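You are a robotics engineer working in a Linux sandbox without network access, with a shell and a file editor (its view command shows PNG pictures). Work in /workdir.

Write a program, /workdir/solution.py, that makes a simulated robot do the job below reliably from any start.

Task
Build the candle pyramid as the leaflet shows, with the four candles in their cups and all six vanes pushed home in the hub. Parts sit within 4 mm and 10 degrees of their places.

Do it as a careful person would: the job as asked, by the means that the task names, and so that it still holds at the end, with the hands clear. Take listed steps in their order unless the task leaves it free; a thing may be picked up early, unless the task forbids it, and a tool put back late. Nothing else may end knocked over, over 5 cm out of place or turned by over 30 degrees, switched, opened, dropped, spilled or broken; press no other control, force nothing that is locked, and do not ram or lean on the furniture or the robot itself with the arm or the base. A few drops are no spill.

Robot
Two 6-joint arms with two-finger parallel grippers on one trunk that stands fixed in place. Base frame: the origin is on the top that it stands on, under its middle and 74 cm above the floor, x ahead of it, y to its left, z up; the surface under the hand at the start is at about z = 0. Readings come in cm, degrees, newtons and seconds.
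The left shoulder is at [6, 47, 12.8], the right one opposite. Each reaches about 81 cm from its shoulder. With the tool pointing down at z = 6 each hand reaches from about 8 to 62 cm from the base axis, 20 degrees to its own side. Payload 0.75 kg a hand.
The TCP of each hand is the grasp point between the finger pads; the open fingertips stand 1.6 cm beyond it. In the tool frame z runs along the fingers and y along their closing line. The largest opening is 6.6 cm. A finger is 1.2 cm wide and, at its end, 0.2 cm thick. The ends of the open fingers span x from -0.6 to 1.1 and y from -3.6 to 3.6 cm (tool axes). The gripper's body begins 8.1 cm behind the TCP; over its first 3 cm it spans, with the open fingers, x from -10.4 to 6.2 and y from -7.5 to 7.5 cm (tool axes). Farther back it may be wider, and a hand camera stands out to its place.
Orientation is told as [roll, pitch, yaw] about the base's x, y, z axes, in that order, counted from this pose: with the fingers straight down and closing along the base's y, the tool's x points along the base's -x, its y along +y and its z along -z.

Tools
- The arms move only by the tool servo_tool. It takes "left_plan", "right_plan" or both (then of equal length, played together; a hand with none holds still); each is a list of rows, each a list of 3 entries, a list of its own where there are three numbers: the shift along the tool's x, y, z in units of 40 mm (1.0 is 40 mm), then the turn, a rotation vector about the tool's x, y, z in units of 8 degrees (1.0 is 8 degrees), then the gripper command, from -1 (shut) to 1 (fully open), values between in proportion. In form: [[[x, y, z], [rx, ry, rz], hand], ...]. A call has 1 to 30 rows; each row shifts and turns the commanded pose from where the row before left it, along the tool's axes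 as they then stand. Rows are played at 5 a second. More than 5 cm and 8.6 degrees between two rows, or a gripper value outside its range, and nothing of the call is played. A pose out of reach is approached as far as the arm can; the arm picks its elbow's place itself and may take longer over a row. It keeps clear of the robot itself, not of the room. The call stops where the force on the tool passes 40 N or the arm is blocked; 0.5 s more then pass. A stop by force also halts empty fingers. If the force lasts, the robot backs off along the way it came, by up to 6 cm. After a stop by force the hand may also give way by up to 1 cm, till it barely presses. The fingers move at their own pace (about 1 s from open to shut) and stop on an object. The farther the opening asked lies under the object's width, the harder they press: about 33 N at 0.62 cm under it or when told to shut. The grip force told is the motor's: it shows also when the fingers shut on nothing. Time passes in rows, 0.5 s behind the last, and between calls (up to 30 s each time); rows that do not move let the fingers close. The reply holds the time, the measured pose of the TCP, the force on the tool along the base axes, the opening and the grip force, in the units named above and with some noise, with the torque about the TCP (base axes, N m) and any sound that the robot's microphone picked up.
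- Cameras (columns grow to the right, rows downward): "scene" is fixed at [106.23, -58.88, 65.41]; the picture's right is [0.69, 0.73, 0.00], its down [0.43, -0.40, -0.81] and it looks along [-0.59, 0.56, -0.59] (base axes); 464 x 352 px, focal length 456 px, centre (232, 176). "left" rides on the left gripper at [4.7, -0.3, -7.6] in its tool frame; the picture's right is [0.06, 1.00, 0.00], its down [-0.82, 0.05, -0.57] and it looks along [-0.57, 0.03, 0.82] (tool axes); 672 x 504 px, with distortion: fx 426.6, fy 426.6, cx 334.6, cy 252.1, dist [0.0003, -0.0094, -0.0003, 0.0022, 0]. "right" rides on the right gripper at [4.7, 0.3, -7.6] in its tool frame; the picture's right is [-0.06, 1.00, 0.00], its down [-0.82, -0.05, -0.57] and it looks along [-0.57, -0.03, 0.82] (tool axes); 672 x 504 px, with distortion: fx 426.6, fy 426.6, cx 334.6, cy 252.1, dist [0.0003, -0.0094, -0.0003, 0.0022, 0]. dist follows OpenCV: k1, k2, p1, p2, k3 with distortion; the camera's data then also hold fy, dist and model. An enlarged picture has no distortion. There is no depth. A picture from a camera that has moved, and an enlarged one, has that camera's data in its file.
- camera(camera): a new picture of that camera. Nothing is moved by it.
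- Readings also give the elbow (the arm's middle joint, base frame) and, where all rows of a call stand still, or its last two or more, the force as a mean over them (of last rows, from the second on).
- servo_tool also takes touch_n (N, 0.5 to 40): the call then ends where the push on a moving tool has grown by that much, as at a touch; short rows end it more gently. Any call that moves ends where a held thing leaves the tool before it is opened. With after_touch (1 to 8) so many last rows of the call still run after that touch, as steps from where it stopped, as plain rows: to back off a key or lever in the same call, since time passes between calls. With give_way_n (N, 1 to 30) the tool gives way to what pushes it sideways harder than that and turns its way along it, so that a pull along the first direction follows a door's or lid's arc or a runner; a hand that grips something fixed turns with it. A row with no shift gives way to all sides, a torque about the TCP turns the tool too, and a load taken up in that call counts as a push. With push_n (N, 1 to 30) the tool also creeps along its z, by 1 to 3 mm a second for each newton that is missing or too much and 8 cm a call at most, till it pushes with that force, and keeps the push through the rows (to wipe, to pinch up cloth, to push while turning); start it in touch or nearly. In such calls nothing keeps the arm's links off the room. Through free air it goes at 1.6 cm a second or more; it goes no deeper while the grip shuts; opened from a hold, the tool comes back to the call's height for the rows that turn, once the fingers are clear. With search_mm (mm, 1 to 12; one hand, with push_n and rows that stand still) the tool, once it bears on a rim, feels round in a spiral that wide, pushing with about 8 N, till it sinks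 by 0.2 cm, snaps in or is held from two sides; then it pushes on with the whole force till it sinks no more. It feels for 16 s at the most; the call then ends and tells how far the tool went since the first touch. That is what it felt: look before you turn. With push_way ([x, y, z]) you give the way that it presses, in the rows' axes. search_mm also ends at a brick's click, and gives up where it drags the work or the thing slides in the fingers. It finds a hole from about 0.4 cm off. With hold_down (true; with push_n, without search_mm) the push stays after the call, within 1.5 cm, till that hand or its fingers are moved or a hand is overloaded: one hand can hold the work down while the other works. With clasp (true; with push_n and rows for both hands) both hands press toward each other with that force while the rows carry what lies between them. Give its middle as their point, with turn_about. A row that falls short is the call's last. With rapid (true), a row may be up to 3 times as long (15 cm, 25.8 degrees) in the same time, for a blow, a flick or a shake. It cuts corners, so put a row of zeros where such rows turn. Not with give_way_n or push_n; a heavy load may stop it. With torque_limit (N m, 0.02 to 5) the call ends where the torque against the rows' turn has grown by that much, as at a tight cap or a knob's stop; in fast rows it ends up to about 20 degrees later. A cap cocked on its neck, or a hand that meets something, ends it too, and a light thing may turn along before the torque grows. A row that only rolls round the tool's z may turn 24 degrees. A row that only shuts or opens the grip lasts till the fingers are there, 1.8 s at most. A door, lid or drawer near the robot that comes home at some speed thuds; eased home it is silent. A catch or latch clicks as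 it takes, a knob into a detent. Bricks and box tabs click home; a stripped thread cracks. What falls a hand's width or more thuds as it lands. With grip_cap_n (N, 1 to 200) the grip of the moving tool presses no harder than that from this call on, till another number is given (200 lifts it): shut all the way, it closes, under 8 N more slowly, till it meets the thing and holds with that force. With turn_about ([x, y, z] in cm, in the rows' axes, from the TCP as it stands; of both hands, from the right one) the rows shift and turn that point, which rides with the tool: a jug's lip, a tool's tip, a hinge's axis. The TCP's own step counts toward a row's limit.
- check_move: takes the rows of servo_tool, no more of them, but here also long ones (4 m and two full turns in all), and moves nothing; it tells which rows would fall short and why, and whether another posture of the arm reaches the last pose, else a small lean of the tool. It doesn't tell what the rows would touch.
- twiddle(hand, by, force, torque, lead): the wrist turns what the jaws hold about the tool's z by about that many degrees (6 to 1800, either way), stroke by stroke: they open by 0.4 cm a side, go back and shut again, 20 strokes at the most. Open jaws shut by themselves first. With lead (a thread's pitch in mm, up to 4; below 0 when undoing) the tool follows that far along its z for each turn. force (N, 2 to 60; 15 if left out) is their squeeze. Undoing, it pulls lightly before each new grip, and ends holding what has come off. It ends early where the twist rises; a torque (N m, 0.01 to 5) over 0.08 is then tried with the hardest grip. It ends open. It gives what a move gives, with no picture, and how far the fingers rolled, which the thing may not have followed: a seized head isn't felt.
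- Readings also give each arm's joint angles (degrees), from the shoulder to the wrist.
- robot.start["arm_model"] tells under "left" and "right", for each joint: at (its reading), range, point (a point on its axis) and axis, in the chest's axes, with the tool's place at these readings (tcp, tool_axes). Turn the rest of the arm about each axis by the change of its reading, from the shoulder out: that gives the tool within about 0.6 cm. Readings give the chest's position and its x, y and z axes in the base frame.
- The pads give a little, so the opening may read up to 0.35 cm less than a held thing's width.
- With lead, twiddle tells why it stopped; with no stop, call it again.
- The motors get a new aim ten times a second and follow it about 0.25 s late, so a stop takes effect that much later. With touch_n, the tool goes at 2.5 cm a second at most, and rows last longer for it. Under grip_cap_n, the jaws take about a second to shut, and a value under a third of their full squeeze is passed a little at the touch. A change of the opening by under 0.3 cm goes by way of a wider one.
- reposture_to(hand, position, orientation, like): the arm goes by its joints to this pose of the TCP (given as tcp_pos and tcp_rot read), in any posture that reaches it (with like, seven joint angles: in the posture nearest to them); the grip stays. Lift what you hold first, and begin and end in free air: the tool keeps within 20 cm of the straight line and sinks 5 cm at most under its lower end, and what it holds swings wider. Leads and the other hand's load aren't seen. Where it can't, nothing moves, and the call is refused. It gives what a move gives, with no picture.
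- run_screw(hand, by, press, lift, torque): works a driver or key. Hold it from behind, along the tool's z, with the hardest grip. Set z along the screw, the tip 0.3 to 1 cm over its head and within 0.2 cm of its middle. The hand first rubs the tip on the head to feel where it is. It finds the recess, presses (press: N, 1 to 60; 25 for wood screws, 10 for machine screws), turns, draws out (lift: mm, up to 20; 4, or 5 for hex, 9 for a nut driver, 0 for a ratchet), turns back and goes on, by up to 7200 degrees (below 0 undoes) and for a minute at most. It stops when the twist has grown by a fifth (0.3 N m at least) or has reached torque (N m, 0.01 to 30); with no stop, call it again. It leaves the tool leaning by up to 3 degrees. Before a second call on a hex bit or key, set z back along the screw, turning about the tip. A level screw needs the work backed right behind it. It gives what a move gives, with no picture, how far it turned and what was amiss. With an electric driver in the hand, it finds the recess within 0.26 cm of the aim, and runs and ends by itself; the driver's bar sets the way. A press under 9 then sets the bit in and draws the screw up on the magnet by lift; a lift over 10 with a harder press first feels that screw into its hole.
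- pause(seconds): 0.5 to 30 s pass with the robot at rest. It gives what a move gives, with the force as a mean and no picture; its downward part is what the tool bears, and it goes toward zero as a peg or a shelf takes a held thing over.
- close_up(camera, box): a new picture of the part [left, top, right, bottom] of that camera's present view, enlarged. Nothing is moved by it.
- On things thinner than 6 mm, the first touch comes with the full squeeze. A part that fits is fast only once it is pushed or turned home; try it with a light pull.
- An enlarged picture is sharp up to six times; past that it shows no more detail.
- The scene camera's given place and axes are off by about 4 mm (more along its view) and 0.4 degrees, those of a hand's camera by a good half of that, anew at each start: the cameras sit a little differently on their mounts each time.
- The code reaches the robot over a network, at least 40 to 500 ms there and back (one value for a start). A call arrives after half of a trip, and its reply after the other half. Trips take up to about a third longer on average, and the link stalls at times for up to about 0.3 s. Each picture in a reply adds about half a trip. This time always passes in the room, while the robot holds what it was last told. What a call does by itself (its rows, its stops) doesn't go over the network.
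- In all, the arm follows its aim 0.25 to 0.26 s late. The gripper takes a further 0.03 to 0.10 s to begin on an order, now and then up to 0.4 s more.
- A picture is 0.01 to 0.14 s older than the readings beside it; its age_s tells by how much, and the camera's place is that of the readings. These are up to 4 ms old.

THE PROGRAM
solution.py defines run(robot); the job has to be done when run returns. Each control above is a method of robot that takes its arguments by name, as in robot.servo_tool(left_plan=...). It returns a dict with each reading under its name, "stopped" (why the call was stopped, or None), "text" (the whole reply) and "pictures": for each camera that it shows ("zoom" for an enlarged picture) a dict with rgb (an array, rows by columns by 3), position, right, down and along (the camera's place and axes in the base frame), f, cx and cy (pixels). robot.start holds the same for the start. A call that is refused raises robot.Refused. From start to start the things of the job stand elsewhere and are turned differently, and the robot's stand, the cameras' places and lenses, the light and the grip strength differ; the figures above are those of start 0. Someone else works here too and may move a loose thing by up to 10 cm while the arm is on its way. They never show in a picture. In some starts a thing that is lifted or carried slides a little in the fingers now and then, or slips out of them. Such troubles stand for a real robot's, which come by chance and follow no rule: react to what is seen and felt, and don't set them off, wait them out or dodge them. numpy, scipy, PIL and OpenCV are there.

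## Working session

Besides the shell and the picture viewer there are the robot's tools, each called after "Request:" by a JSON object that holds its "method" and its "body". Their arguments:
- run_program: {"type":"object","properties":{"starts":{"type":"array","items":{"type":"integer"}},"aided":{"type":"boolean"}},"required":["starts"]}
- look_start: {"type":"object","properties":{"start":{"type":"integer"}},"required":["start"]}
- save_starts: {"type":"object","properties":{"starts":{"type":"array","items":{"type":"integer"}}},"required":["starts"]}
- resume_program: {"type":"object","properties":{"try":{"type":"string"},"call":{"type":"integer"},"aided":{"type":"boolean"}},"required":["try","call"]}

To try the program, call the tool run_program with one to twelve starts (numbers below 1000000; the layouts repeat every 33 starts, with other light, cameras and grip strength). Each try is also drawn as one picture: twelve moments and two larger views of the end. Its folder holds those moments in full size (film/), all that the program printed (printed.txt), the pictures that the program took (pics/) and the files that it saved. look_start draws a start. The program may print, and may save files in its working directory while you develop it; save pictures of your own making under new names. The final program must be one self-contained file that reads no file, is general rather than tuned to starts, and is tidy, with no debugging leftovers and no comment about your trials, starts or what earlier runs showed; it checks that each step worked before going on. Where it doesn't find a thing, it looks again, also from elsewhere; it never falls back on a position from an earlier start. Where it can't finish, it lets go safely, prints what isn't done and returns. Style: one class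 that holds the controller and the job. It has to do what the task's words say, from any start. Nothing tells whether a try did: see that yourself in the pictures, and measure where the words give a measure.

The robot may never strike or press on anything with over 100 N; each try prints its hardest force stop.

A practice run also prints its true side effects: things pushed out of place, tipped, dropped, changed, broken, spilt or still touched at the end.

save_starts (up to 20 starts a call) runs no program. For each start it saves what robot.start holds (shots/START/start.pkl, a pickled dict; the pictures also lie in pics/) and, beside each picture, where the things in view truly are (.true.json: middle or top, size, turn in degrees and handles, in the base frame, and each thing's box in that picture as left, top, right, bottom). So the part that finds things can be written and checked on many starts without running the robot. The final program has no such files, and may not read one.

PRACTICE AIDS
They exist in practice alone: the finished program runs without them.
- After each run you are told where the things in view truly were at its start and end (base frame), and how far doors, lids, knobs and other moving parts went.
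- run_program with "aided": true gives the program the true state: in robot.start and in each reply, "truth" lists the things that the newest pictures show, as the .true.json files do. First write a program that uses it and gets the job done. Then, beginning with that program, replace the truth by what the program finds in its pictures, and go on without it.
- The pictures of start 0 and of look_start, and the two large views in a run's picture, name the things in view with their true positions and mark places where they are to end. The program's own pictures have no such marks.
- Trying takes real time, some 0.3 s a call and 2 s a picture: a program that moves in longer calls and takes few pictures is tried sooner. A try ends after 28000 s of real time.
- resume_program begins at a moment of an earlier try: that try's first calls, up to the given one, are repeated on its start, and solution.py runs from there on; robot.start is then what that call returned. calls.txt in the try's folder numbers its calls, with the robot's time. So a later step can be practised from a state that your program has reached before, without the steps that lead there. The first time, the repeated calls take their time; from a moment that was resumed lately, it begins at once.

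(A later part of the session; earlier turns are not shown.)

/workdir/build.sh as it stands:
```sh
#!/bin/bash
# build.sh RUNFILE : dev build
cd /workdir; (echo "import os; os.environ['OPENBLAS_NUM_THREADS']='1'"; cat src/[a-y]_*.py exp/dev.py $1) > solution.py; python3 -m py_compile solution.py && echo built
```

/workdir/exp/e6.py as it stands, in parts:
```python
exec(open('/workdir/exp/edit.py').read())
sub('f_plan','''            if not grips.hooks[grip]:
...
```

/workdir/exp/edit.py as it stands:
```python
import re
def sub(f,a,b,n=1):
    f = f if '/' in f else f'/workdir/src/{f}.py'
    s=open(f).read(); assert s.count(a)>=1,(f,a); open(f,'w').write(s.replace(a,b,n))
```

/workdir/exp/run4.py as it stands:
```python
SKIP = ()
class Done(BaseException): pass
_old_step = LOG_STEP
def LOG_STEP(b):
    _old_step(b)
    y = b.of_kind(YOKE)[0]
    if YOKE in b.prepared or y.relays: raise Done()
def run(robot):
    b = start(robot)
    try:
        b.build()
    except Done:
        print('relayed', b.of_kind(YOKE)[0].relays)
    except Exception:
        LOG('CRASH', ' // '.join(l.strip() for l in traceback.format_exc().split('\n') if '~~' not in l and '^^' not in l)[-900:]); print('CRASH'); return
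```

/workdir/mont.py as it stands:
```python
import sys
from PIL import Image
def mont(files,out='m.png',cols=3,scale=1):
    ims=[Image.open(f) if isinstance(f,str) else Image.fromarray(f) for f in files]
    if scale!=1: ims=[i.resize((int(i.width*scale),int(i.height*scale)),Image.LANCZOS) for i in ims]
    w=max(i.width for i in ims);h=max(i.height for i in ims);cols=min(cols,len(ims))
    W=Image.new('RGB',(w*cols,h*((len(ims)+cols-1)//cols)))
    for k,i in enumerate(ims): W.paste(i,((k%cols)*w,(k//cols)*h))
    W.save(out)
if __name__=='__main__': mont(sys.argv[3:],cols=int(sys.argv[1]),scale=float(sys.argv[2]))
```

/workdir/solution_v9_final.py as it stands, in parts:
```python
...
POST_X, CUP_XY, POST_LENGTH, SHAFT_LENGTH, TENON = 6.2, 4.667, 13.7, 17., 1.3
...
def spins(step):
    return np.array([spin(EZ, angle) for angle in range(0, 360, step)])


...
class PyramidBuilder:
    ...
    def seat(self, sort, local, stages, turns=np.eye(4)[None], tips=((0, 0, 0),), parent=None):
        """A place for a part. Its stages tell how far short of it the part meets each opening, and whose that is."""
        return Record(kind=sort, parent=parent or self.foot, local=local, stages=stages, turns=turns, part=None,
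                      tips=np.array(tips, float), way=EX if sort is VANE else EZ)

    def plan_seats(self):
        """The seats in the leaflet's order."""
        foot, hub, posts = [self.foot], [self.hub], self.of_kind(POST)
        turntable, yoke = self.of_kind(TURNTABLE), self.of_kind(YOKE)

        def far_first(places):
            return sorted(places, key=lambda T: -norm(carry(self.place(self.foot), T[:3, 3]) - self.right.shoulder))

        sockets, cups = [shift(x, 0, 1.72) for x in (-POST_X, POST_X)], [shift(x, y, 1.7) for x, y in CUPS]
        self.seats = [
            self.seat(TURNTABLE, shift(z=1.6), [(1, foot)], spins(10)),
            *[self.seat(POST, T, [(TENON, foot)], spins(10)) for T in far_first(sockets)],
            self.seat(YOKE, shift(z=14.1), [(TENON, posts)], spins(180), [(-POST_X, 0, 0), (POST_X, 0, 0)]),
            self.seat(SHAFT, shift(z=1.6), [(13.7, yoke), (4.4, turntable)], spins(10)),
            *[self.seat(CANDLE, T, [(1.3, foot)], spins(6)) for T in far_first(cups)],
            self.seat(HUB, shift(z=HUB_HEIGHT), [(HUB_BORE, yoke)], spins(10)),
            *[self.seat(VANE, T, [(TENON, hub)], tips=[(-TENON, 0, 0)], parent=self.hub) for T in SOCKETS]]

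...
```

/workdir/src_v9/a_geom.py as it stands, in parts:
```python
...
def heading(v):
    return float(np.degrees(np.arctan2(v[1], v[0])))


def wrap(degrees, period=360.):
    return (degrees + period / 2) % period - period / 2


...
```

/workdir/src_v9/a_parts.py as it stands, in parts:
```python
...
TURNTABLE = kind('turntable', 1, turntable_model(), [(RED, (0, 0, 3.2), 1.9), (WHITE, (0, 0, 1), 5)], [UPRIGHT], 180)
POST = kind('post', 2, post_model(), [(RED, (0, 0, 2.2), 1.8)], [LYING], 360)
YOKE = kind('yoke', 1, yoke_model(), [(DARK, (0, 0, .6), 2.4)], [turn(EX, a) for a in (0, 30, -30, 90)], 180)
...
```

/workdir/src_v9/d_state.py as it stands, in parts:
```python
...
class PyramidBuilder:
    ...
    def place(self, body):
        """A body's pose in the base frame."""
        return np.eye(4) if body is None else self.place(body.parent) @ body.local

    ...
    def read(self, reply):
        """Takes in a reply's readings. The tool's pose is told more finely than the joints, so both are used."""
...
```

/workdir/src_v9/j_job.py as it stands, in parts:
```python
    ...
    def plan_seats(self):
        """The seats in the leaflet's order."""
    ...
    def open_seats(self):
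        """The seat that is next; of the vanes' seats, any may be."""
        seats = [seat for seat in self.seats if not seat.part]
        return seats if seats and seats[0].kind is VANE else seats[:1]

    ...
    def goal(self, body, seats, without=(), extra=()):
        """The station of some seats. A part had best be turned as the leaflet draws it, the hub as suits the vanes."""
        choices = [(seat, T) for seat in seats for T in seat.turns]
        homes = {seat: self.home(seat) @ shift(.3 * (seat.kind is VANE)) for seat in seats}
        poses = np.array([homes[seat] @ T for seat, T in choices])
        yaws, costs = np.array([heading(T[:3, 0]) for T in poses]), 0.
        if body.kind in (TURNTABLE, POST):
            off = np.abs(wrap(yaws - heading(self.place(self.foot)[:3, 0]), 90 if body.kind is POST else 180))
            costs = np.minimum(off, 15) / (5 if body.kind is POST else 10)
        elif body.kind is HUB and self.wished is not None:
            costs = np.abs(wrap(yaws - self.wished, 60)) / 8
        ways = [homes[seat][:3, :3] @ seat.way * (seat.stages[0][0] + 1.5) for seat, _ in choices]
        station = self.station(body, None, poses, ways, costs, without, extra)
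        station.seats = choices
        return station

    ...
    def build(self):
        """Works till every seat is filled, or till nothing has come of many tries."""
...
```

View /workdir/m.png

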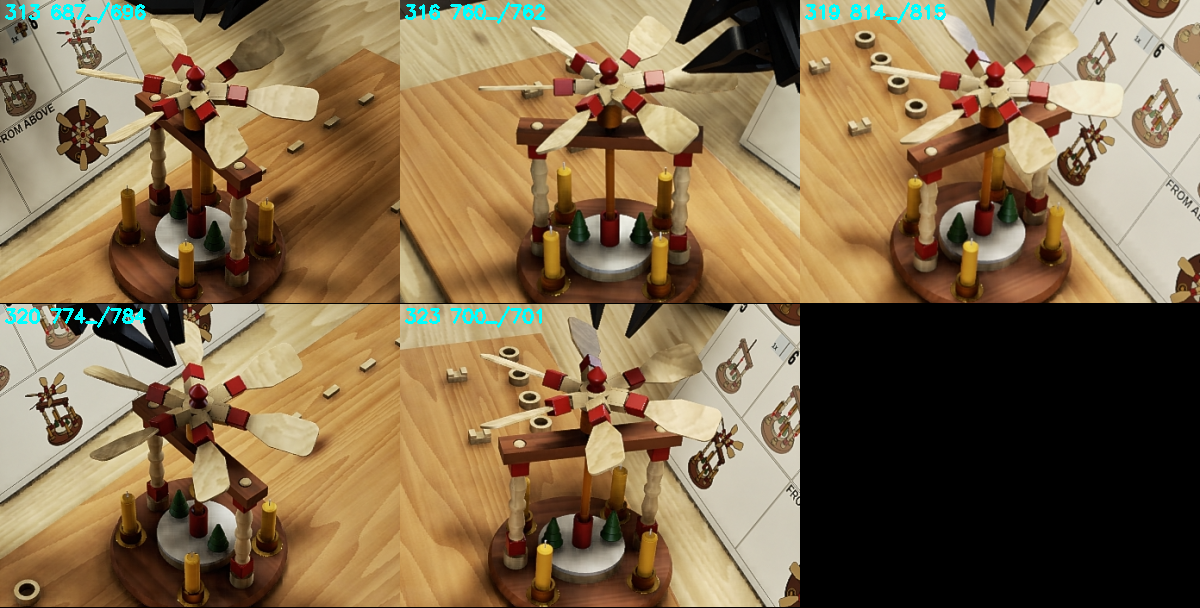

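```bash
cd /workdir; cat exp/seq.py; nproc; grep -n "def misfit" -A16 src/*.py; cat src/h_find.py | sed -n 60,142p
```

```text
# offline sequence test of the planner with ideal execution
from reach import *
import lib,resource
class Out(list):
    def append(s,x):
        list.append(s,x)
        if os.environ.get('V'): print(x,round(time.time()-t0),flush=True)
OUT=Out()
lib.LOG=lambda *a:None
class Ideal(PyramidBuilder):
    def park(s,arm,insist=True): s.set_joints(arm,s.postures(arm,pose(aim(-20*arm.side,80),(28,36*arm.side,30))))
    def go(s,arm,goal,insist=True):
        t=time.time();p=s.route(arm,goal)
        if not p: OUT.append('NOROUTE')
        elif time.time()-t>4: OUT.append(f'(route{time.time()-t:.0f}s)')
        s.set_joints(arm,goal)
    def trace(s,arm,poses,learning=0):
        q=s.postures(arm,poses[-1])
        if not np.isfinite(q).all(): OUT.append('NOSLIDE');return
        s.set_joints(arm,q)
    def set_fingers(s,arm,opening,force=0): arm.opening=opening;arm.gap=opening or s.width-.1
    def look(s,c,bodies,points=None): return [True]*len(bodies)
    def watch(s,*a,**k): pass
    def review(s,*a): pass
    def census(s): OUT.append('TROUBLE:'+str(s.last_trouble))
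    def find_rotor(s,c): pass
    def enter(s,arm,seat,stage): s.slide(arm,s.hand_at(arm,seat,stage[0]))
    def let_go(s,arm,parent):
        b=arm.held;super().let_go(arm,parent)
        if b.seat: b.local=b.seat.local
        else: b.local=shift(z=.25)@b.local
    def take(s,p):
        b=p.start.body;s.width=b.kind.grips.widths[p.grip];p.arm.gap=b.kind.grips.gaps[p.grip]
        x=f'{b.name[:2]}{p.arm.name[0].upper()}{p.cost:.0f}'+('' if p.goal.seats else '>')
        if p.goal.seats and b.kind in (POST,TURNTABLE) and p.goal.costs[p.last]>.1: x+='*'
        x+=(f'k{p.start.skews[p.first]}' if p.start.skews[p.first] else '')+'h'*int(b.kind.grips.hooks[p.grip])+('!' if not p.goal.seats and p.goal.costs[p.last]>.1 else '')
        OUT.append(x);return super().take(p)
    def check(s,*a,**k): return True
    def drag(s,b,T,f): OUT.append(f'foot{heading((inverse(b.local)@T)[:3,0]):+.0f}');OUT.append(f'{T[0,3]-b.local[0,3]:.1f}');s.width=2.2 if b is s.foot else 1.55;return super().drag(b,T,f)
    def plan_turn(s,a):
        r=super().plan_turn(a);OUT.append(f'{a:+.0f}'+('' if r else 'x'));return r
for i in map(int,sys.argv[1:]):
    b=setup(i);b.__class__=Ideal;t0=time.time();OUT.clear()
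    V=[p for p in b.of_kind(VANE) if p.known]
    for p in b.missing(VANE):
        xs=np.array([v.local[:2,3] for v in b.of_kind(VANE) if v.known]);far=[v for v in V if v.local[0,3]>xs[:,0].min()+5] 
        c=[shift(y=d)@v.local for v in far for d in (6.2,-6.2)]+[shift(14,6.2)@v.local for v in V]
        b.put(p,b.board,next(T for T in c if not b.overlaps(p,T)),PLAY)
    b.robot.Refused=Trouble
    if os.environ.get('FOOT'): x,y,a=eval(os.environ['FOOT']);b.foot.local=inverse(b.board.local)@shift(x,y,1.4)@spin(EZ,a)
    for a in b.arms: b.park(a)
    b.plan_seats();b.build()
    print(i,' '.join(OUT),f'{time.time()-t0:.0f}s {resource.getrusage(0).ru_maxrss>>10}MB','' if not b.open_seats() else 'UNDONE',flush=True)
2
src/h_find.py:114:    def misfit(self, body, seat):
src/h_find.py-115-        """How far a part is from sitting well in a seat; up to 1 is well. Of the hub and what is pinned only the
src/h_find.py-116-        height counts, and the hub tells it for the shaft that it hides."""
src/h_find.py-117-        if self.pinned(body) or (body.seat and body is self.hub):
src/h_find.py-118-            body = self.hub if body.kind is SHAFT else body
src/h_find.py-119-            return abs(self.middle(body)[2] - carry(self.home(body.seat), body.model.middle)[2]) / .36
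src/h_find.py-120-        poses = inverse(self.home(seat)) @ self.place(body) @ body.kind.alike
src/h_find.py-121-        return min(max(norm(carry(T, seat.tips) - seat.tips, axis=1).max() / .36, angle_between(T[:3, 2], EZ) / 9)
src/h_find.py-122-                   for T in poses)
src/h_find.py-123-
src/h_find.py-124-    def review(self, bodies):
src/h_find.py-125-        """Checks that seated parts sit well. One that does not is to be seated anew, unless it carries others."""
src/h_find.py-126-        bodies = [body for body in bodies if not (body.kind is SHAFT and self.hub.seat)]
src/h_find.py-127-        for body in bodies:
src/h_find.py-128-            self.loosen(body, self.slack(body) / 4)
src/h_find.py-129-        looks = [self.look(camera, bodies) for camera in (self.scene, self.left.camera, self.right.camera)]
src/h_find.py-130-        for body, seen in zip(bodies, zip(*looks)):
        for sort in KINDS:
            seats = [seat for seat in self.open_seats() if seat.kind is sort]
            for T in STORES.get(sort.name, []) + [inverse(self.place(self.board)) @ self.home(seat) for seat in seats]:
                for body in self.missing(sort)[:1]:
                    self.adopt(view, camera, sort, [self.try_place(view, camera, body, T, False)], .72)
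        for thorough in (False, True):
            for sort in KINDS:
                self.search(view, camera, sort, region, thorough)

    def find_missing(self, scene=True):
        """Searches with the scene camera, and then with the hands' cameras from one place after another.

        Two parts at one place are one that was counted twice."""
        foot, tried = self.foot.local, []
        for pair in combinations(self.parts, 2):
            first, twin = sorted(pair, key=lambda body: body.parent is self.board)
            if first.known and twin.known and first.kind is twin.kind and norm(self.middle(first) - self.middle(twin)) < .7:
                self.lose(twin)
        if scene and not all(body.known for body in self.parts):
            for arm in self.arms:
                self.park(arm)
            self.search_all(self.panorama(), self.scene, WORK_PLACE)
        for (x, y), arm in product(((0, 6), (0, 28), (-17, 32), (12, 12), (-14, 12), (8, 38)), self.arms):
            spot = np.array([(x, y * arm.side, 2.)]) + self.random.uniform(-3, 3, 3) * (1, 1, 0)
            wanted = not all(body.known for body in self.parts)
            if wanted and not arm.held and self.observe(arm, tried, carry(self.place(self.board), spot), []):
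                view = self.picture(arm.camera)
                for body in self.parts:
                    if body.known and norm(self.relative(body, self.board)[:3, 3] - spot) < 22:
                        self.track(view, arm.camera, body)
                self.search_all(view, arm.camera, spot + list(product((-17, 17), (-17, 17), (-2, 6))))
        if self.seats and foot[:3, 0] @ self.foot.local[:3, 0] < 0:
            self.foot.local = self.foot.local @ spin(EZ, 180)

    def census(self):
        """Checks on every part, and finds those that are no longer where they were."""
        for arm in self.arms:
            self.park(arm)
        if self.hub.seat:
            self.find_rotor(self.scene)
        view, doubtful = self.panorama(), []
        for body in self.parts:
            if body.known and body.parent.name != 'hand':
                self.stir(body, .15)
                if self.track(view, self.scene, body) is False or body.failures >= 1:
                    doubtful.append(body)
        for body in sorted(reversed(doubtful), key=lambda body: body is not self.foot):
            self.stir(body, min(body.failures, 2))
            if body.known and not self.pinned(body) and not self.check(body, views=1 + (body.failures >= 1)):
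                self.lose(body)
                if body is self.foot:
                    self.find_missing()
        self.find_missing()

    def misfit(self, body, seat):
        """How far a part is from sitting well in a seat; up to 1 is well. Of the hub and what is pinned only the
        height counts, and the hub tells it for the shaft that it hides."""
        if self.pinned(body) or (body.seat and body is self.hub):
            body = self.hub if body.kind is SHAFT else body
            return abs(self.middle(body)[2] - carry(self.home(body.seat), body.model.middle)[2]) / .36
        poses = inverse(self.home(seat)) @ self.place(body) @ body.kind.alike
        return min(max(norm(carry(T, seat.tips) - seat.tips, axis=1).max() / .36, angle_between(T[:3, 2], EZ) / 9)
                   for T in poses)

    def review(self, bodies):
        """Checks that seated parts sit well. One that does not is to be seated anew, unless it carries others."""
        bodies = [body for body in bodies if not (body.kind is SHAFT and self.hub.seat)]
        for body in bodies:
            self.loosen(body, self.slack(body) / 4)
        looks = [self.look(camera, bodies) for camera in (self.scene, self.left.camera, self.right.camera)]
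        for body, seen in zip(bodies, zip(*looks)):
            if not body.seat or self.pinned(body) or (True in seen and self.misfit(body, body.seat) < 1):
                continue
            LOG('review', body.name, seen, self.misfit(body, body.seat))
            if body.kind in (HUB, VANE):
                self.find_rotor(self.scene)
            self.loosen(body, self.slack(body))
            if not self.check(body, views=3):
                self.lose(body)
                raise Trouble(f'the {body.name} has left its seat')
            if self.misfit(body, body.seat) > 1 and not (body is self.hub and self.rotor()):
                self.unseat(body)
                raise Trouble(f'the {body.name} does not sit well')
```

```bash
cd /workdir/exp; python3 - <<'E'
s=open('seq.py').read()
s=s.replace("if p.goal.seats and b.kind in (POST,TURNTABLE) and p.goal.costs[p.last]>.1: x+='*'",
"""if p.goal.seats and b.kind in (POST,TURNTABLE):
            a=wrap(heading(p.goal.poses[p.last][:3,0])-heading(s.place(s.foot)[:3,0]),90 if b.kind is POST else 180)
            x+=f'*{a:.0f}' if abs(a)>1 else ''
        if p.goal.seats and b.kind is YOKE: raise StopIteration""")
s=s.replace("b.plan_seats();b.build()","b.plan_seats()\n    try: b.build()\n    except StopIteration: pass").replace(",'' if not b.open_seats() else 'UNDONE'","")
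open('seqp.py','w').write(s)
E
cat lib.py | head -20; (timeout 550 python3 seqp.py 24 $(seq 0 2 32 | grep -v '^24$') > pA.out 2>&1 &  timeout 550 python3 seqp.py $(seq 1 2 31) > pB.out 2>&1; wait); cat pA.out pB.out | sort -n
```

```text
import glob,sys,pickle,time,os
os.environ['OPENBLAS_NUM_THREADS']='1'
sys.path.insert(0,'/workdir')
def LOG(*a): print(*a)
def LOG_STEP(b): pass
exec(compile(''.join(open(f).read() for f in sorted(glob.glob('/workdir/src/[a-y]_*.py'))),'/workdir/exp/_all.py','exec'))
open('/workdir/exp/_all.py','w').write(''.join(open(f).read() for f in sorted(glob.glob('/workdir/src/[a-y]_*.py'))))
np.set_printoptions(precision=2,suppress=True,linewidth=200)
from mont import mont
def draw(view,placed,scale=1,slices=None,color=(0,255,255)):
    im=cv2.resize(view.rgb,None,fx=scale,fy=scale,interpolation=cv2.INTER_CUBIC)
    sl=slices or gather_slices(placed)
    for m,T in placed:
        e=edge_points(view,m,T,sl,1500,4/scale)
        if e is None: continue
        for u,o in zip(project(view,carry(T,e.local)),[1]*len(e.local)):
            u=(u+.5)*scale-.5;im[min(int(round(u[1])),im.shape[0]-1),min(int(round(u[0])),im.shape[1]-1)]=color if o else (255,0,255)
    return im
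NAME={'pyramid foot':'foot','tree turntable':'turntable','turned post':'post','pyramid yoke':'yoke','brass shaft':'shaft','small beeswax candle':'candle','vane hub':'hub','pyramid vane':'vane'}
0 tuR0 poR2 poR2 6s 140MB
1 yoR12>k-33 yoL7>! yoL6> tuR2*50 poR5*-20 poR2 38s 134MB
2 tuR3 poR3 poR2 5s 145MB
3 yoR4> tuR0 poR2 poR2 8s 143MB
4 yoL4>h tuR1 poR2 poR2 8s 145MB
5 yoL5>h tuR1 poR2 poR2 10s 151MB
6 tuR0 poR2 poR2 5s 147MB
7 tuR0 poR2 poR2 6s 151MB
8 huR1> tuR0 poR2 poR2 13s 158MB
9 tuR0 poR2 poR2 6s 153MB
10 yoL5>h tuR2 poR2 poR2 11s 158MB
11 tuR1 poR2 poR2 5s 153MB
12 yoL7>k33 tuR2 poR4*-10 poR2 10s 158MB
13 tuR0 poR2 poR2 6s 153MB
14 tuR0 poR2 poR2 6s 158MB
15 tuR2 poR2 poR2 6s 153MB
16 tuR2 poR2 poR2 6s 161MB
17 tuR0 poR2 poR2 6s 162MB
18 tuR0 poR2 poR2 6s 161MB
19 yoR7>k-33 tuR1 poR2 poR2 11s 162MB
20 foot+8 0.0 tuR1 poR2 poR2 22s 164MB
21 tuR1 poR2 poR2 6s 166MB
22 tuR2 poR2 poR2 5s 169MB
23 yoR5>h tuR1 poR2 poR2 10s 174MB
24 yoL4>h tuR3 poR5*-20 poR2 8s 119MB
25 tuR1 poR2 poR2 6s 174MB
26 tuR1 poR2 poR2 7s 169MB
27 tuR2 poR2 poR3 5s 174MB
28 foot-14 0.0 yoL2> yoR4> tuR1 poR3 poR2 61s 169MB
29 tuR1 poR2 poR2 5s 177MB
30 yoL14>k-10h tuR0 poR2 poR2 8s 169MB
31 tuR0 poR2 poR2 5s 177MB
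32 tuR2 poR2 poR2 6s 169MB
```

```bash
cd /workdir; grep -n "AWKWARD.*=\|DETOUR.*=" src/*.py | head -3; python3 - <<'E'
exec(open('/workdir/exp/edit.py').read())
sub('j_job', "costs = np.minimum(off, 15) / (5 if body.kind is POST else 10)", "costs = np.interp(off, (4, 8, 45), (0, 6, 7))")
E
cd exp; (timeout 550 python3 seqp.py 24 12 27 2 32 > pA.out 2>&1 &  timeout 550 python3 seqp.py 1 15 16 > pB.out 2>&1; wait); cat pA.out pB.out | sort -n
```

```text
src/d_state.py:8:DETOUR = 4.  # the cost of putting a part down and taking it again
src/d_state.py:9:AWKWARD = 14.  # the cost above which a move is avoided
src/j_job.py:103:                first = self.plan_direct(bodies, [other], AWKWARD, without=guests)
1 yoR12>k-33 yoL7>! yoL6> tuR3 poR1> poL2 poR2 38s 134MB
2 tuR3 poR3 poR2 4s 149MB
12 yoL7>k33 tuR2 poR6 poR2 10s 130MB
15 tuR2 poR2 poR2 5s 137MB
16 tuR2 poR2 poR2 6s 160MB
24 yoL4>h tuR3 poR1> poL2 poR2 9s 119MB
27 tuR2 poR2 poR3 5s 146MB
32 tuR2 poR2 poR2 6s 149MB
```

```bash
cd /workdir; python3 - <<'E'
exec(open('/workdir/exp/edit.py').read())
sub('j_job', "costs = np.interp(off, (4, 8, 45), (0, 6, 7))", "costs = np.interp(off, (0, 5, 10, 45), (0, 1, 6, 7))")
sub('j_job', "self.seat(POST, T, [(TENON, foot)], spins(10))", "self.seat(POST, T, [(TENON, foot)], spins(5))")
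E
grep -n "def strain" -A12 src/*.py; cd exp; (timeout 550 python3 seqp.py 24 12 27 2 32 > pA.out 2>&1 &  timeout 550 python3 seqp.py 1 15 16 > pB.out 2>&1; wait); cat pA.out pB.out | sort -n; cd ..
sed -i 's/if YOKE in b.prepared or y.relays: raise Done()/if y.seat: raise Done()/; s/print(.relayed., .*$/print("yoke on")/' exp/run4.py; ./build.sh exp/run4.py
```

```text
src/a_kin.py:56:def strain(q):
src/a_kin.py-57-    """How awkward postures are: near full stretch, a straight wrist or a joint's end. Infinite beyond those."""
src/a_kin.py-58-    room = np.minimum(q - JOINT_LOW, JOINT_HIGH - q)
src/a_kin.py-59-    cost = (np.maximum(1 - room / JOINT_COMFORT, 0) ** 2).sum(-1) * 3 + (q[..., 3] / 90) ** 2 + (q[..., 5] / 250) ** 2
src/a_kin.py-60-    return np.where((room > 0).all(-1), cost, np.inf)
src/a_kin.py-61-
src/a_kin.py-62-
src/a_kin.py-63-def lag(q, way):
src/a_kin.py-64-    """How far joints that have moved this way rest from their commands: below for weight, behind for friction."""
src/a_kin.py-65-    lever = np.sin(np.radians(q[1] + 11)) * np.eye(6)[1]
src/a_kin.py-66-    return SAG + .88 * lever - way * (FRICTION + .3 * lever)
src/a_kin.py-67-
src/a_kin.py-68-
1 yoR12>k-33 yoL7>! yoL6> tuR3 poR1> poL2 poR2 37s 133MB
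2 tuR3 poR3*-5 poR2 5s 148MB
12 yoL7>k33 tuR2 poR3*-5 poR2 9s 130MB
15 tuR2 poR2 poR2 6s 135MB
16 tuR2 poR2 poR2 6s 158MB
24 yoL4>h tuR3 poR1> poL2 poR2 9s 119MB
27 tuR2 poR2 poR3 5s 146MB
32 tuR2 poR2 poR2 6s 148MB
built
```

```bash
cd /workdir; python3 - <<'E'
exec(open('/workdir/exp/edit.py').read())
sub('j_job', "(0, 1, 6, 7))", "(0, 2, 6, 7))")
E
./build.sh exp/run4.py
```

```text
built
```

Request:
{"method": "run_program", "body": {"starts": [222,255,288,123,265,298,232,276], "aided": true}}

```text
start 222: the program ran to its end; ended at 326 s after 183 calls; force stops 0; side effects: none; picture: runs/042_start222/film.png
truly, at the start (base frame, cm): pyramid foot middle [57.2, 4.1, 2.9], turned -3.0 degrees; tree turntable middle [59.1, -11.9, 3.8], turned 89.0 degrees; turned post middle [53.4, -27.4, 2.2], turned 162.0 degrees; turned post middle [58.4, -27.4, 2.2], turned 162.0 degrees; pyramid yoke middle [70.8, 12.8, 0.6], turned 89.0 degrees; brass shaft middle [47.5, -22.8, 2.6], turned 179.0 degrees; small beeswax candle middle [40.3, -31.7, 4.3], turned 89.0 degrees; small beeswax candle middle [40.4, -26.9, 4.3], turned 89.0 degrees; small beeswax candle middle [40.4, -22.1, 4.3], turned 89.0 degrees; small beeswax candle middle [40.5, -17.3, 4.3], turned 89.0 degrees; vane hub middle [66.1, -22.0, 4.4], turned -115.0 degrees; pyramid vane middle [45.2, 17.8, 2.1], turned 89.0 degrees; pyramid vane middle [45.2, 24.0, 2.1], turned 89.0 degrees; pyramid vane middle [45.3, 30.2, 2.1], turned 89.0 degrees; pyramid vane middle [45.4, 36.4, 2.1], turned 89.0 degrees; pyramid vane middle [59.2, 23.8, 2.1], turned 89.0 degrees
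truly, at the end (base frame, cm): pyramid foot middle [57.2, 4.1, 2.9], turned -3.0 degrees; tree turntable middle [57.2, 4.1, 5.4], turned 177.0 degrees; turned post middle [63.4, 3.7, 10.0], turned -3.0 degrees; turned post middle [51.0, 4.5, 10.0], turned 87.0 degrees; pyramid yoke middle [57.2, 4.1, 16.1], turned 177.0 degrees; brass shaft middle [47.5, -22.8, 2.6], turned 179.0 degrees; small beeswax candle middle [40.3, -31.7, 4.3], turned 89.0 degrees; small beeswax candle middle [40.4, -26.9, 4.3], turned 89.0 degrees; small beeswax candle middle [40.4, -22.1, 4.3], turned 89.0 degrees; vane hub middle [66.1, -22.0, 4.4], turned -115.0 degrees; pyramid vane middle [45.2, 17.8, 2.1], turned 89.0 degrees; pyramid vane middle [45.2, 24.0, 2.1], turned 89.0 degrees; pyramid vane middle [45.3, 30.2, 2.1], turned 89.0 degrees; pyramid vane middle [45.4, 36.4, 2.1], turned 89.0 degrees; pyramid vane middle [59.2, 23.8, 2.1], turned 89.0 degrees; pyramid vane middle [59.3, 30.0, 2.1], turned 89.0 degrees
yoke on

start 255: the program ran to its end; ended at 365 s after 213 calls; force stops 0; side effects: none; picture: runs/042_start255/film.png
truly, at the start (base frame, cm): pyramid foot middle [57.2, 4.1, 2.9], turned -3.0 degrees; tree turntable middle [59.1, -11.9, 3.8], turned 89.0 degrees; turned post middle [53.4, -27.4, 2.2], turned 162.0 degrees; turned post middle [58.4, -27.4, 2.2], turned 162.0 degrees; pyramid yoke middle [70.8, 12.8, 0.6], turned 89.0 degrees; brass shaft middle [47.5, -22.8, 2.6], turned 179.0 degrees; small beeswax candle middle [40.3, -31.7, 4.3], turned 89.0 degrees; small beeswax candle middle [40.4, -26.9, 4.3], turned 89.0 degrees; small beeswax candle middle [40.4, -22.1, 4.3], turned 89.0 degrees; small beeswax candle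 middle [40.5, -17.3, 4.3], turned 89.0 degrees; vane hub middle [66.1, -22.0, 4.4], turned -115.0 degrees; pyramid vane middle [45.2, 17.8, 2.1], turned 89.0 degrees; pyramid vane middle [45.2, 24.0, 2.1], turned 89.0 degrees; pyramid vane middle [45.3, 30.2, 2.1], turned 89.0 degrees; pyramid vane middle [45.4, 36.4, 2.1], turned 89.0 degrees; pyramid vane middle [59.2, 23.8, 2.1], turned 89.0 degrees
truly, at the end (base frame, cm): pyramid foot middle [57.2, 4.1, 2.9], turned -3.0 degrees; tree turntable middle [57.2, 4.1, 5.4], turned 177.0 degrees; turned post middle [63.4, 3.7, 10.0], turned -3.0 degrees; turned post middle [51.0, 4.4, 10.0], turned 88.0 degrees; pyramid yoke middle [57.3, 4.1, 16.1], turned 177.0 degrees; brass shaft middle [47.5, -22.8, 2.6], turned 179.0 degrees; small beeswax candle middle [40.4, -22.1, 4.3], turned 89.0 degrees; vane hub middle [66.1, -22.0, 4.4], turned -115.0 degrees; pyramid vane middle [45.2, 17.8, 2.1], turned 89.0 degrees; pyramid vane middle [45.2, 24.0, 2.1], turned 89.0 degrees; pyramid vane middle [45.3, 30.2, 2.1], turned 89.0 degrees; pyramid vane middle [45.4, 36.4, 2.1], turned 89.0 degrees; pyramid vane middle [59.2, 23.8, 2.1], turned 89.0 degrees; pyramid vane middle [59.3, 30.0, 2.1], turned 89.0 degrees; candle pyramid board middle [51.8, 4.2, 1.3], turned 89.0 degrees; candle pyramid leaflet middle [20.5, -0.7, 13.3], turned 88.0 degrees
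yoke on

start 288: the program ran to its end; ended at 327 s after 194 calls; force stops 0; side effects: none; picture: runs/042_start288/film.png
truly, at the start (base frame, cm): pyramid foot middle [57.2, 4.1, 2.9], turned -3.0 degrees; tree turntable middle [59.1, -11.9, 3.8], turned 89.0 degrees; turned post middle [53.4, -27.4, 2.2], turned 162.0 degrees; turned post middle [58.4, -27.4, 2.2], turned 162.0 degrees; pyramid yoke middle [70.8, 12.8, 0.6], turned 89.0 degrees; brass shaft middle [47.5, -22.8, 2.6], turned 179.0 degrees; small beeswax candle middle [40.3, -31.7, 4.3], turned 89.0 degrees; small beeswax candle middle [40.4, -26.9, 4.3], turned 89.0 degrees; small beeswax candle middle [40.4, -22.1, 4.3], turned 89.0 degrees; small beeswax candle middle [40.5, -17.3, 4.3], turned 89.0 degrees; vane hub middle [66.1, -22.0, 4.4], turned -115.0 degrees; pyramid vane middle [45.2, 17.8, 2.1], turned 89.0 degrees; pyramid vane middle [45.2, 24.0, 2.1], turned 89.0 degrees; pyramid vane middle [45.3, 30.2, 2.1], turned 89.0 degrees; pyramid vane middle [45.4, 36.4, 2.1], turned 89.0 degrees; pyramid vane middle [59.2, 23.8, 2.1], turned 89.0 degrees
truly, at the end (base frame, cm): pyramid foot middle [57.2, 4.1, 2.9], turned -3.0 degrees; tree turntable middle [57.2, 4.2, 5.4], turned 177.0 degrees; turned post middle [63.4, 3.7, 10.0], turned -3.0 degrees; turned post middle [51.0, 4.4, 10.0], turned 87.0 degrees; pyramid yoke middle [57.3, 4.0, 16.1], turned 177.0 degrees; brass shaft middle [47.5, -22.8, 2.6], turned 179.0 degrees; small beeswax candle middle [40.3, -31.7, 4.3], turned 89.0 degrees; small beeswax candle middle [40.4, -26.9, 4.3], turned 89.0 degrees; small beeswax candle middle [40.4, -22.1, 4.3], turned 89.0 degrees; small beeswax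 candle middle [40.5, -17.3, 4.3], turned 89.0 degrees; vane hub middle [66.1, -22.0, 4.4], turned -115.0 degrees; pyramid vane middle [45.2, 17.8, 2.1], turned 89.0 degrees; pyramid vane middle [45.2, 24.0, 2.1], turned 89.0 degrees; pyramid vane middle [45.3, 30.2, 2.1], turned 89.0 degrees; pyramid vane middle [45.4, 36.4, 2.1], turned 89.0 degrees; pyramid vane middle [59.2, 23.8, 2.1], turned 89.0 degrees
yoke on

start 123: the program ran to its end; ended at 333 s after 193 calls; force stops 0; side effects: none; picture: runs/042_start123/film.png
truly, at the start (base frame, cm): pyramid foot middle [57.2, 4.1, 2.9], turned -3.0 degrees; tree turntable middle [59.1, -11.9, 3.8], turned 89.0 degrees; turned post middle [53.4, -27.4, 2.2], turned 162.0 degrees; turned post middle [58.4, -27.4, 2.2], turned 162.0 degrees; pyramid yoke middle [70.8, 12.8, 0.6], turned 89.0 degrees; brass shaft middle [47.5, -22.8, 2.6], turned 179.0 degrees; small beeswax candle middle [40.3, -31.7, 4.3], turned 89.0 degrees; small beeswax candle middle [40.4, -26.9, 4.3], turned 89.0 degrees; small beeswax candle middle [40.4, -22.1, 4.3], turned 89.0 degrees; small beeswax candle middle [40.5, -17.3, 4.3], turned 89.0 degrees; vane hub middle [66.1, -22.0, 4.4], turned -115.0 degrees; pyramid vane middle [45.2, 17.8, 2.1], turned 89.0 degrees; pyramid vane middle [45.2, 24.0, 2.1], turned 89.0 degrees; pyramid vane middle [45.3, 30.2, 2.1], turned 89.0 degrees; pyramid vane middle [45.4, 36.4, 2.1], turned 89.0 degrees; pyramid vane middle [59.2, 23.8, 2.1], turned 89.0 degrees
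truly, at the end (base frame, cm): pyramid foot middle [57.2, 4.1, 2.9], turned -3.0 degrees; tree turntable middle [57.1, 4.2, 5.4], turned 178.0 degrees; turned post middle [63.4, 3.8, 10.0], turned -3.0 degrees; turned post middle [51.0, 4.5, 10.0], turned 87.0 degrees; pyramid yoke middle [57.2, 4.1, 16.1], turned -4.0 degrees; brass shaft middle [47.5, -22.8, 2.6], turned 179.0 degrees; small beeswax candle middle [40.3, -31.7, 4.3], turned 89.0 degrees; small beeswax candle middle [40.4, -26.9, 4.3], turned 89.0 degrees; small beeswax candle middle [40.4, -22.1, 4.3], turned 89.0 degrees; small beeswax candle middle [40.5, -17.3, 4.3], turned 89.0 degrees; vane hub middle [66.1, -22.0, 4.4], turned -115.0 degrees; pyramid vane middle [45.2, 17.8, 2.1], turned 89.0 degrees; pyramid vane middle [45.2, 24.0, 2.1], turned 89.0 degrees; pyramid vane middle [45.3, 30.2, 2.1], turned 89.0 degrees; pyramid vane middle [45.4, 36.4, 2.1], turned 89.0 degrees; pyramid vane middle [59.2, 23.8, 2.1], turned 89.0 degrees
yoke on

start 265: the program ran to its end; ended at 364 s after 226 calls; force stops 0; side effects: none; picture: runs/042_start265/film.png
truly, at the start (base frame, cm): pyramid foot middle [51.7, 5.3, 2.9], turned 6.0 degrees; tree turntable middle [59.1, -11.5, 3.8], turned 90.0 degrees; turned post middle [53.6, -27.0, 2.2], turned 78.0 degrees; turned post middle [58.6, -27.0, 2.2], turned 78.0 degrees; pyramid yoke middle [70.5, -15.4, 1.2], turned -88.0 degrees; brass shaft middle [47.6, -22.5, 2.6], turned 180.0 degrees; small beeswax candle middle [40.6, -31.4, 4.3], turned 90.0 degrees; small beeswax candle middle [40.6, -26.6, 4.3], turned 90.0 degrees; small beeswax candle middle [40.6, -21.8, 4.3], turned 90.0 degrees; small beeswax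 candle middle [40.6, -17.0, 4.3], turned 90.0 degrees; vane hub middle [31.7, -28.3, 3.0], turned -61.0 degrees; pyramid vane middle [45.0, 18.1, 2.1], turned 90.0 degrees; pyramid vane middle [45.0, 24.3, 2.1], turned 90.0 degrees; pyramid vane middle [45.0, 30.5, 2.1], turned 90.0 degrees; pyramid vane middle [45.0, 36.7, 2.1], turned 90.0 degrees; pyramid vane middle [59.0, 24.2, 2.1], turned 90.0 degrees
truly, at the end (base frame, cm): pyramid foot middle [51.7, 5.3, 2.9], turned 6.0 degrees; tree turntable middle [51.7, 5.4, 5.4], turned -174.0 degrees; turned post middle [57.9, 5.9, 10.0], turned -85.0 degrees; turned post middle [45.5, 4.8, 10.0], turned 95.0 degrees; pyramid yoke middle [51.8, 5.3, 16.1], turned 6.0 degrees; brass shaft middle [47.6, -22.5, 2.6], turned 180.0 degrees; small beeswax candle middle [40.6, -31.4, 4.3], turned 90.0 degrees; small beeswax candle middle [40.6, -26.6, 4.3], turned 90.0 degrees; small beeswax candle middle [40.6, -21.8, 4.3], turned 90.0 degrees; small beeswax candle middle [40.6, -17.0, 4.3], turned 90.0 degrees; vane hub middle [31.7, -28.3, 3.0], turned -61.0 degrees; pyramid vane middle [45.0, 18.1, 2.1], turned 90.0 degrees; pyramid vane middle [45.0, 24.3, 2.1], turned 90.0 degrees; pyramid vane middle [45.0, 30.5, 2.1], turned 90.0 degrees; pyramid vane middle [45.0, 36.7, 2.1], turned 90.0 degrees; pyramid vane middle [59.0, 24.2, 2.1], turned 90.0 degrees
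yoke on

start 298: the program ran to its end; ended at 519 s after 315 calls; force stops 0; side effects: none; picture: runs/042_start298/film.png
truly, at the start (base frame, cm): pyramid foot middle [51.7, 5.3, 2.9], turned 6.0 degrees; tree turntable middle [59.1, -11.5, 3.8], turned 90.0 degrees; turned post middle [53.6, -27.0, 2.2], turned 78.0 degrees; turned post middle [58.6, -27.0, 2.2], turned 78.0 degrees; pyramid yoke middle [70.5, -15.4, 1.2], turned -88.0 degrees; brass shaft middle [47.6, -22.5, 2.6], turned 180.0 degrees; small beeswax candle middle [40.6, -31.4, 4.3], turned 90.0 degrees; small beeswax candle middle [40.6, -26.6, 4.3], turned 90.0 degrees; small beeswax candle middle [40.6, -21.8, 4.3], turned 90.0 degrees; small beeswax candle middle [40.6, -17.0, 4.3], turned 90.0 degrees; vane hub middle [31.7, -28.3, 3.0], turned -61.0 degrees; pyramid vane middle [45.0, 18.1, 2.1], turned 90.0 degrees; pyramid vane middle [45.0, 24.3, 2.1], turned 90.0 degrees; pyramid vane middle [45.0, 30.5, 2.1], turned 90.0 degrees; pyramid vane middle [45.0, 36.7, 2.1], turned 90.0 degrees; pyramid vane middle [59.0, 24.2, 2.1], turned 90.0 degrees
truly, at the end (base frame, cm): pyramid foot middle [51.7, 5.3, 2.9], turned 6.0 degrees; tree turntable middle [51.6, 5.4, 5.4], turned -175.0 degrees; turned post middle [29.5, 2.3, 0.8], turned 166.0 degrees; turned post middle [57.9, 5.9, 10.0], turned -85.0 degrees; pyramid yoke middle [39.3, 23.2, 2.0], turned -90.0 degrees; brass shaft middle [47.6, -22.5, 2.6], turned 180.0 degrees; small beeswax candle middle [40.6, -31.4, 4.3], turned 90.0 degrees; small beeswax candle middle [40.6, -26.6, 4.3], turned 90.0 degrees; small beeswax candle middle [40.6, -21.8, 4.3], turned 90.0 degrees; small beeswax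 candle middle [40.6, -17.0, 4.3], turned 90.0 degrees; vane hub middle [31.7, -28.3, 3.0], turned -61.0 degrees; pyramid vane middle [45.1, 18.1, 2.1], turned 90.0 degrees; pyramid vane middle [45.1, 24.2, 2.1], turned 89.0 degrees; pyramid vane middle [45.1, 30.5, 2.1], turned 90.0 degrees; pyramid vane middle [45.0, 36.7, 2.1], turned 90.0 degrees; pyramid vane middle [59.0, 24.2, 2.1], turned 90.0 degrees

start 232: the program ran to its end; ended at 386 s after 238 calls; force stops 0; side effects: none; picture: runs/042_start232/film.png
truly, at the start (base frame, cm): pyramid foot middle [51.7, 5.3, 2.9], turned 6.0 degrees; tree turntable middle [59.1, -11.5, 3.8], turned 90.0 degrees; turned post middle [53.6, -27.0, 2.2], turned 78.0 degrees; turned post middle [58.6, -27.0, 2.2], turned 78.0 degrees; pyramid yoke middle [70.5, -15.4, 1.2], turned -88.0 degrees; brass shaft middle [47.6, -22.5, 2.6], turned 180.0 degrees; small beeswax candle middle [40.6, -31.4, 4.3], turned 90.0 degrees; small beeswax candle middle [40.6, -26.6, 4.3], turned 90.0 degrees; small beeswax candle middle [40.6, -21.8, 4.3], turned 90.0 degrees; small beeswax candle middle [40.6, -17.0, 4.3], turned 90.0 degrees; vane hub middle [31.7, -28.3, 3.0], turned -61.0 degrees; pyramid vane middle [45.0, 18.1, 2.1], turned 90.0 degrees; pyramid vane middle [45.0, 24.3, 2.1], turned 90.0 degrees; pyramid vane middle [45.0, 30.5, 2.1], turned 90.0 degrees; pyramid vane middle [45.0, 36.7, 2.1], turned 90.0 degrees; pyramid vane middle [59.0, 24.2, 2.1], turned 90.0 degrees
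truly, at the end (base frame, cm): pyramid foot middle [51.7, 5.3, 2.9], turned 6.0 degrees; tree turntable middle [51.7, 5.4, 5.4], turned -174.0 degrees; turned post middle [57.9, 5.9, 10.0], turned -84.0 degrees; turned post middle [45.6, 4.7, 10.0], turned 96.0 degrees; pyramid yoke middle [51.7, 5.3, 16.1], turned 6.0 degrees; brass shaft middle [47.6, -22.4, 2.6], turned 180.0 degrees; small beeswax candle middle [40.6, -31.4, 4.3], turned 90.0 degrees; small beeswax candle middle [40.6, -26.6, 4.3], turned 90.0 degrees; small beeswax candle middle [40.6, -21.8, 4.3], turned 90.0 degrees; small beeswax candle middle [40.6, -17.0, 4.3], turned 90.0 degrees; vane hub middle [31.7, -28.3, 3.0], turned -61.0 degrees; pyramid vane middle [45.0, 18.1, 2.1], turned 90.0 degrees; pyramid vane middle [45.0, 24.3, 2.1], turned 90.0 degrees; pyramid vane middle [45.0, 30.5, 2.1], turned 90.0 degrees; pyramid vane middle [45.0, 36.7, 2.1], turned 90.0 degrees; pyramid vane middle [59.0, 24.2, 2.1], turned 90.0 degrees
yoke on

start 276: the program ran to its end; ended at 1025 s after 576 calls; force stops 0; side effects: pyr yoke on the floor; picture: runs/042_start276/film.png
truly, at the start (base frame, cm): pyramid foot middle [53.6, 4.4, 2.9], turned 88.0 degrees; tree turntable middle [71.9, -13.4, 3.8], turned 63.0 degrees; turned post middle [57.8, -27.2, 2.2], turned 73.0 degrees; turned post middle [62.8, -27.4, 2.2], turned 73.0 degrees; pyramid yoke middle [71.7, 6.5, 2.0], turned -79.0 degrees; brass shaft middle [52.0, -22.6, 2.6], turned 178.0 degrees; small beeswax candle middle [44.7, -31.4, 4.3], turned 88.0 degrees; small beeswax candle middle [44.8, -26.6, 4.3], turned 88.0 degrees; small beeswax candle middle [44.9, -21.8, 4.3], turned 88.0 degrees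; small beeswax candle middle [45.1, -17.0, 4.3], turned 88.0 degrees; vane hub middle [37.5, -21.2, 3.0], turned 10.0 degrees; pyramid vane middle [50.2, 18.0, 2.1], turned 88.0 degrees; pyramid vane middle [50.4, 24.2, 2.1], turned 88.0 degrees; pyramid vane middle [50.6, 30.4, 2.1], turned 88.0 degrees; pyramid vane middle [50.7, 36.6, 2.1], turned 88.0 degrees; pyramid vane middle [64.4, 23.8, 2.1], turned 88.0 degrees
truly, at the end (base frame, cm): pyramid foot middle [53.7, 4.4, 2.9], turned 88.0 degrees; tree turntable middle [53.7, 4.5, 5.4], turned 88.0 degrees; turned post middle [53.9, 10.6, 10.0], turned 83.0 degrees; turned post middle [53.5, -1.8, 10.0], turned 88.0 degrees; pyramid yoke middle [103.3, -1.7, -72.8], turned -81.0 degrees; brass shaft middle [52.0, -22.6, 2.6], turned 178.0 degrees; small beeswax candle middle [44.7, -31.4, 4.3], turned 88.0 degrees; small beeswax candle middle [44.8, -26.6, 4.3], turned 88.0 degrees; small beeswax candle middle [44.9, -21.8, 4.3], turned 88.0 degrees; small beeswax candle middle [45.1, -17.0, 4.3], turned 88.0 degrees; vane hub middle [37.5, -21.2, 3.0], turned 10.0 degrees; pyramid vane middle [50.2, 18.0, 2.1], turned 88.0 degrees; pyramid vane middle [50.4, 24.2, 2.1], turned 88.0 degrees; pyramid vane middle [50.6, 30.4, 2.1], turned 88.0 degrees; pyramid vane middle [50.7, 36.6, 2.1], turned 88.0 degrees; pyramid vane middle [64.4, 23.8, 2.1], turned 88.0 degrees
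```

```bash
cd /workdir; grep -vE "  look|home_in|doubt" runs/042_start298/log.txt | cut -c1-220 | tail -62
```

```text
[95 195s] gripped turntable 1.67 1.78 33.2 0
[103 212s] TRUTH foot [51.7, 5.3, 2.9] t0 d[-0.53  0.12 -0.01] | turntable [51.9, 5.2, 7.6] t1 d[-0.53 -0.02 -0.16] | 
[108 219s] peck turntable 1 [0.39 0.04] [1.4, 1.4, 1.4]
[111 219s] TRUTH foot [51.7, 5.3, 2.9] t0 d[-0.5   0.11 -0.02] | turntable [51.6, 5.4, 5.8] t0 d[-0.5   0.06  0.02] | 
[111 219s] seen [0.44 0.1 ]
[115 222s] TRUTH foot [51.7, 5.3, 2.9] t0 d[-0.51  0.11 -0.03] | turntable [51.6, 5.4, 5.4] t0 d[-0.48  0.07 -0.03] | 
[115 222s] in [0.  0.1] [-3.2, -3.9, 3.1]
[120 227s] TRUTH turntable [51.6, 5.4, 5.4] t0 d[-0.5   0.03 -0.01] | 
[120 227s] MISFIT tu0.3
[120 227s] STEP 1 cpu 40 real 374 MB 231
[120 227s] plan post right 0.61 relay
[123 235s] moved [ 0.02 -0.02 -0.02] [-0.53  0.21 -0.06]
[128 244s] gripped post 1.47 1.58 32.9 0
[133 252s] put down False 0.0 [ 0.1   0.1  -0.94]
[139 260s] STEP 1 cpu 41 real 412 MB 231
[139 260s] plan post left 2.43 direct
[143 273s] moved [ 0.04 -0.04  0.02] [-1.53  0.1   0.12]
[146 280s] gripped post 1.46 1.58 33.1 0
[149 287s] TEXT servo_tool stopped in row 20 (left hand): the held thing left the tool; the commanded pose is now the measured one stopped in row 20 (left hand): the held thing left the tool; the commanded pose is now th
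[149 287s] LOST post [40.2   0.73 17.87]
[151 289s] TROUBLE the post slipped out of the fingers
[151 289s] STEP 1 cpu 42 real 437 MB 231
[179 296s] STEP 1 cpu 44 real 464 MB 231
[179 296s] plan post right 0.62 relay
[183 320s] moved [ 0.02 -0.    0.01] [-0.51 -0.06  0.1 ]
[186 326s] gripped post 1.46 1.58 33.0 0
[191 334s] put down False 0.0 [ 0.27 -0.03 -0.15]
[197 342s] STEP 1 cpu 46 real 497 MB 231
[197 342s] plan post left 2.46 direct
[202 359s] moved [ 0.02 -0.04  0.01] [-1.66  0.    0.17]
[205 366s] gripped post 1.47 1.58 32.7 0
[213 385s] TRUTH foot [51.7, 5.3, 2.9] t0 d[-0.53  0.11 -0.04] | post [57.7, 5.8, 12.4] t0 d[-0.53  0.08  0.06] | 
[216 389s] peck post 1.3 [0.69 0.04] [-7.5, 3.7, 1.6]
[219 389s] TRUTH foot [51.7, 5.3, 2.9] t0 d[-0.52  0.11 -0.03] | post [57.9, 5.9, 10.6] t0 d[-0.54  0.15  0.01] | 
[219 389s] seen [0.68 0.04]
[223 393s] TRUTH foot [51.7, 5.3, 2.9] t0 d[-0.53  0.11 -0.04] | post [57.9, 6.0, 10.0] t0 d[-0.55  0.08 -0.04] | 
[223 393s] in [0.04 0.04] [0.4, -1.0, 3.6]
[228 398s] TRUTH post [57.9, 5.9, 10.0] t0 d[-0.56  0.15 -0.05] | 
[228 398s] MISFIT po0.1
[228 398s] STEP 2 cpu 48 real 556 MB 231
[228 398s] TROUBLE no hand can bring the post to its seat
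[228 398s] STEP 2 cpu 51 real 559 MB 231
[247 427s] STEP 2 cpu 52 real 583 MB 231
[247 427s] STEP 2 cpu 55 real 586 MB 231
[247 427s] TROUBLE no hand can bring the post to its seat
[247 427s] STEP 2 cpu 58 real 589 MB 231
[264 449s] STEP 2 cpu 59 real 618 MB 231
[264 449s] STEP 2 cpu 61 real 620 MB 231
[264 449s] TROUBLE no hand can bring the post to its seat
[264 449s] STEP 2 cpu 65 real 624 MB 231
[281 471s] STEP 2 cpu 65 real 656 MB 231
[281 471s] STEP 2 cpu 68 real 659 MB 231
[281 471s] TROUBLE no hand can bring the post to its seat
[281 471s] STEP 2 cpu 71 real 662 MB 231
[298 494s] STEP 2 cpu 72 real 694 MB 231
[298 494s] STEP 2 cpu 75 real 697 MB 231
[298 494s] TROUBLE no hand can bring the post to its seat
[298 494s] STEP 2 cpu 78 real 700 MB 231
[315 518s] STEP 2 cpu 79 real 729 MB 231
[315 518s] STEP 2 cpu 82 real 732 MB 231
[315 518s] TROUBLE no hand can bring the post to its seat
[315 518s] STEP 2 cpu 85 real 735 MB 231
```

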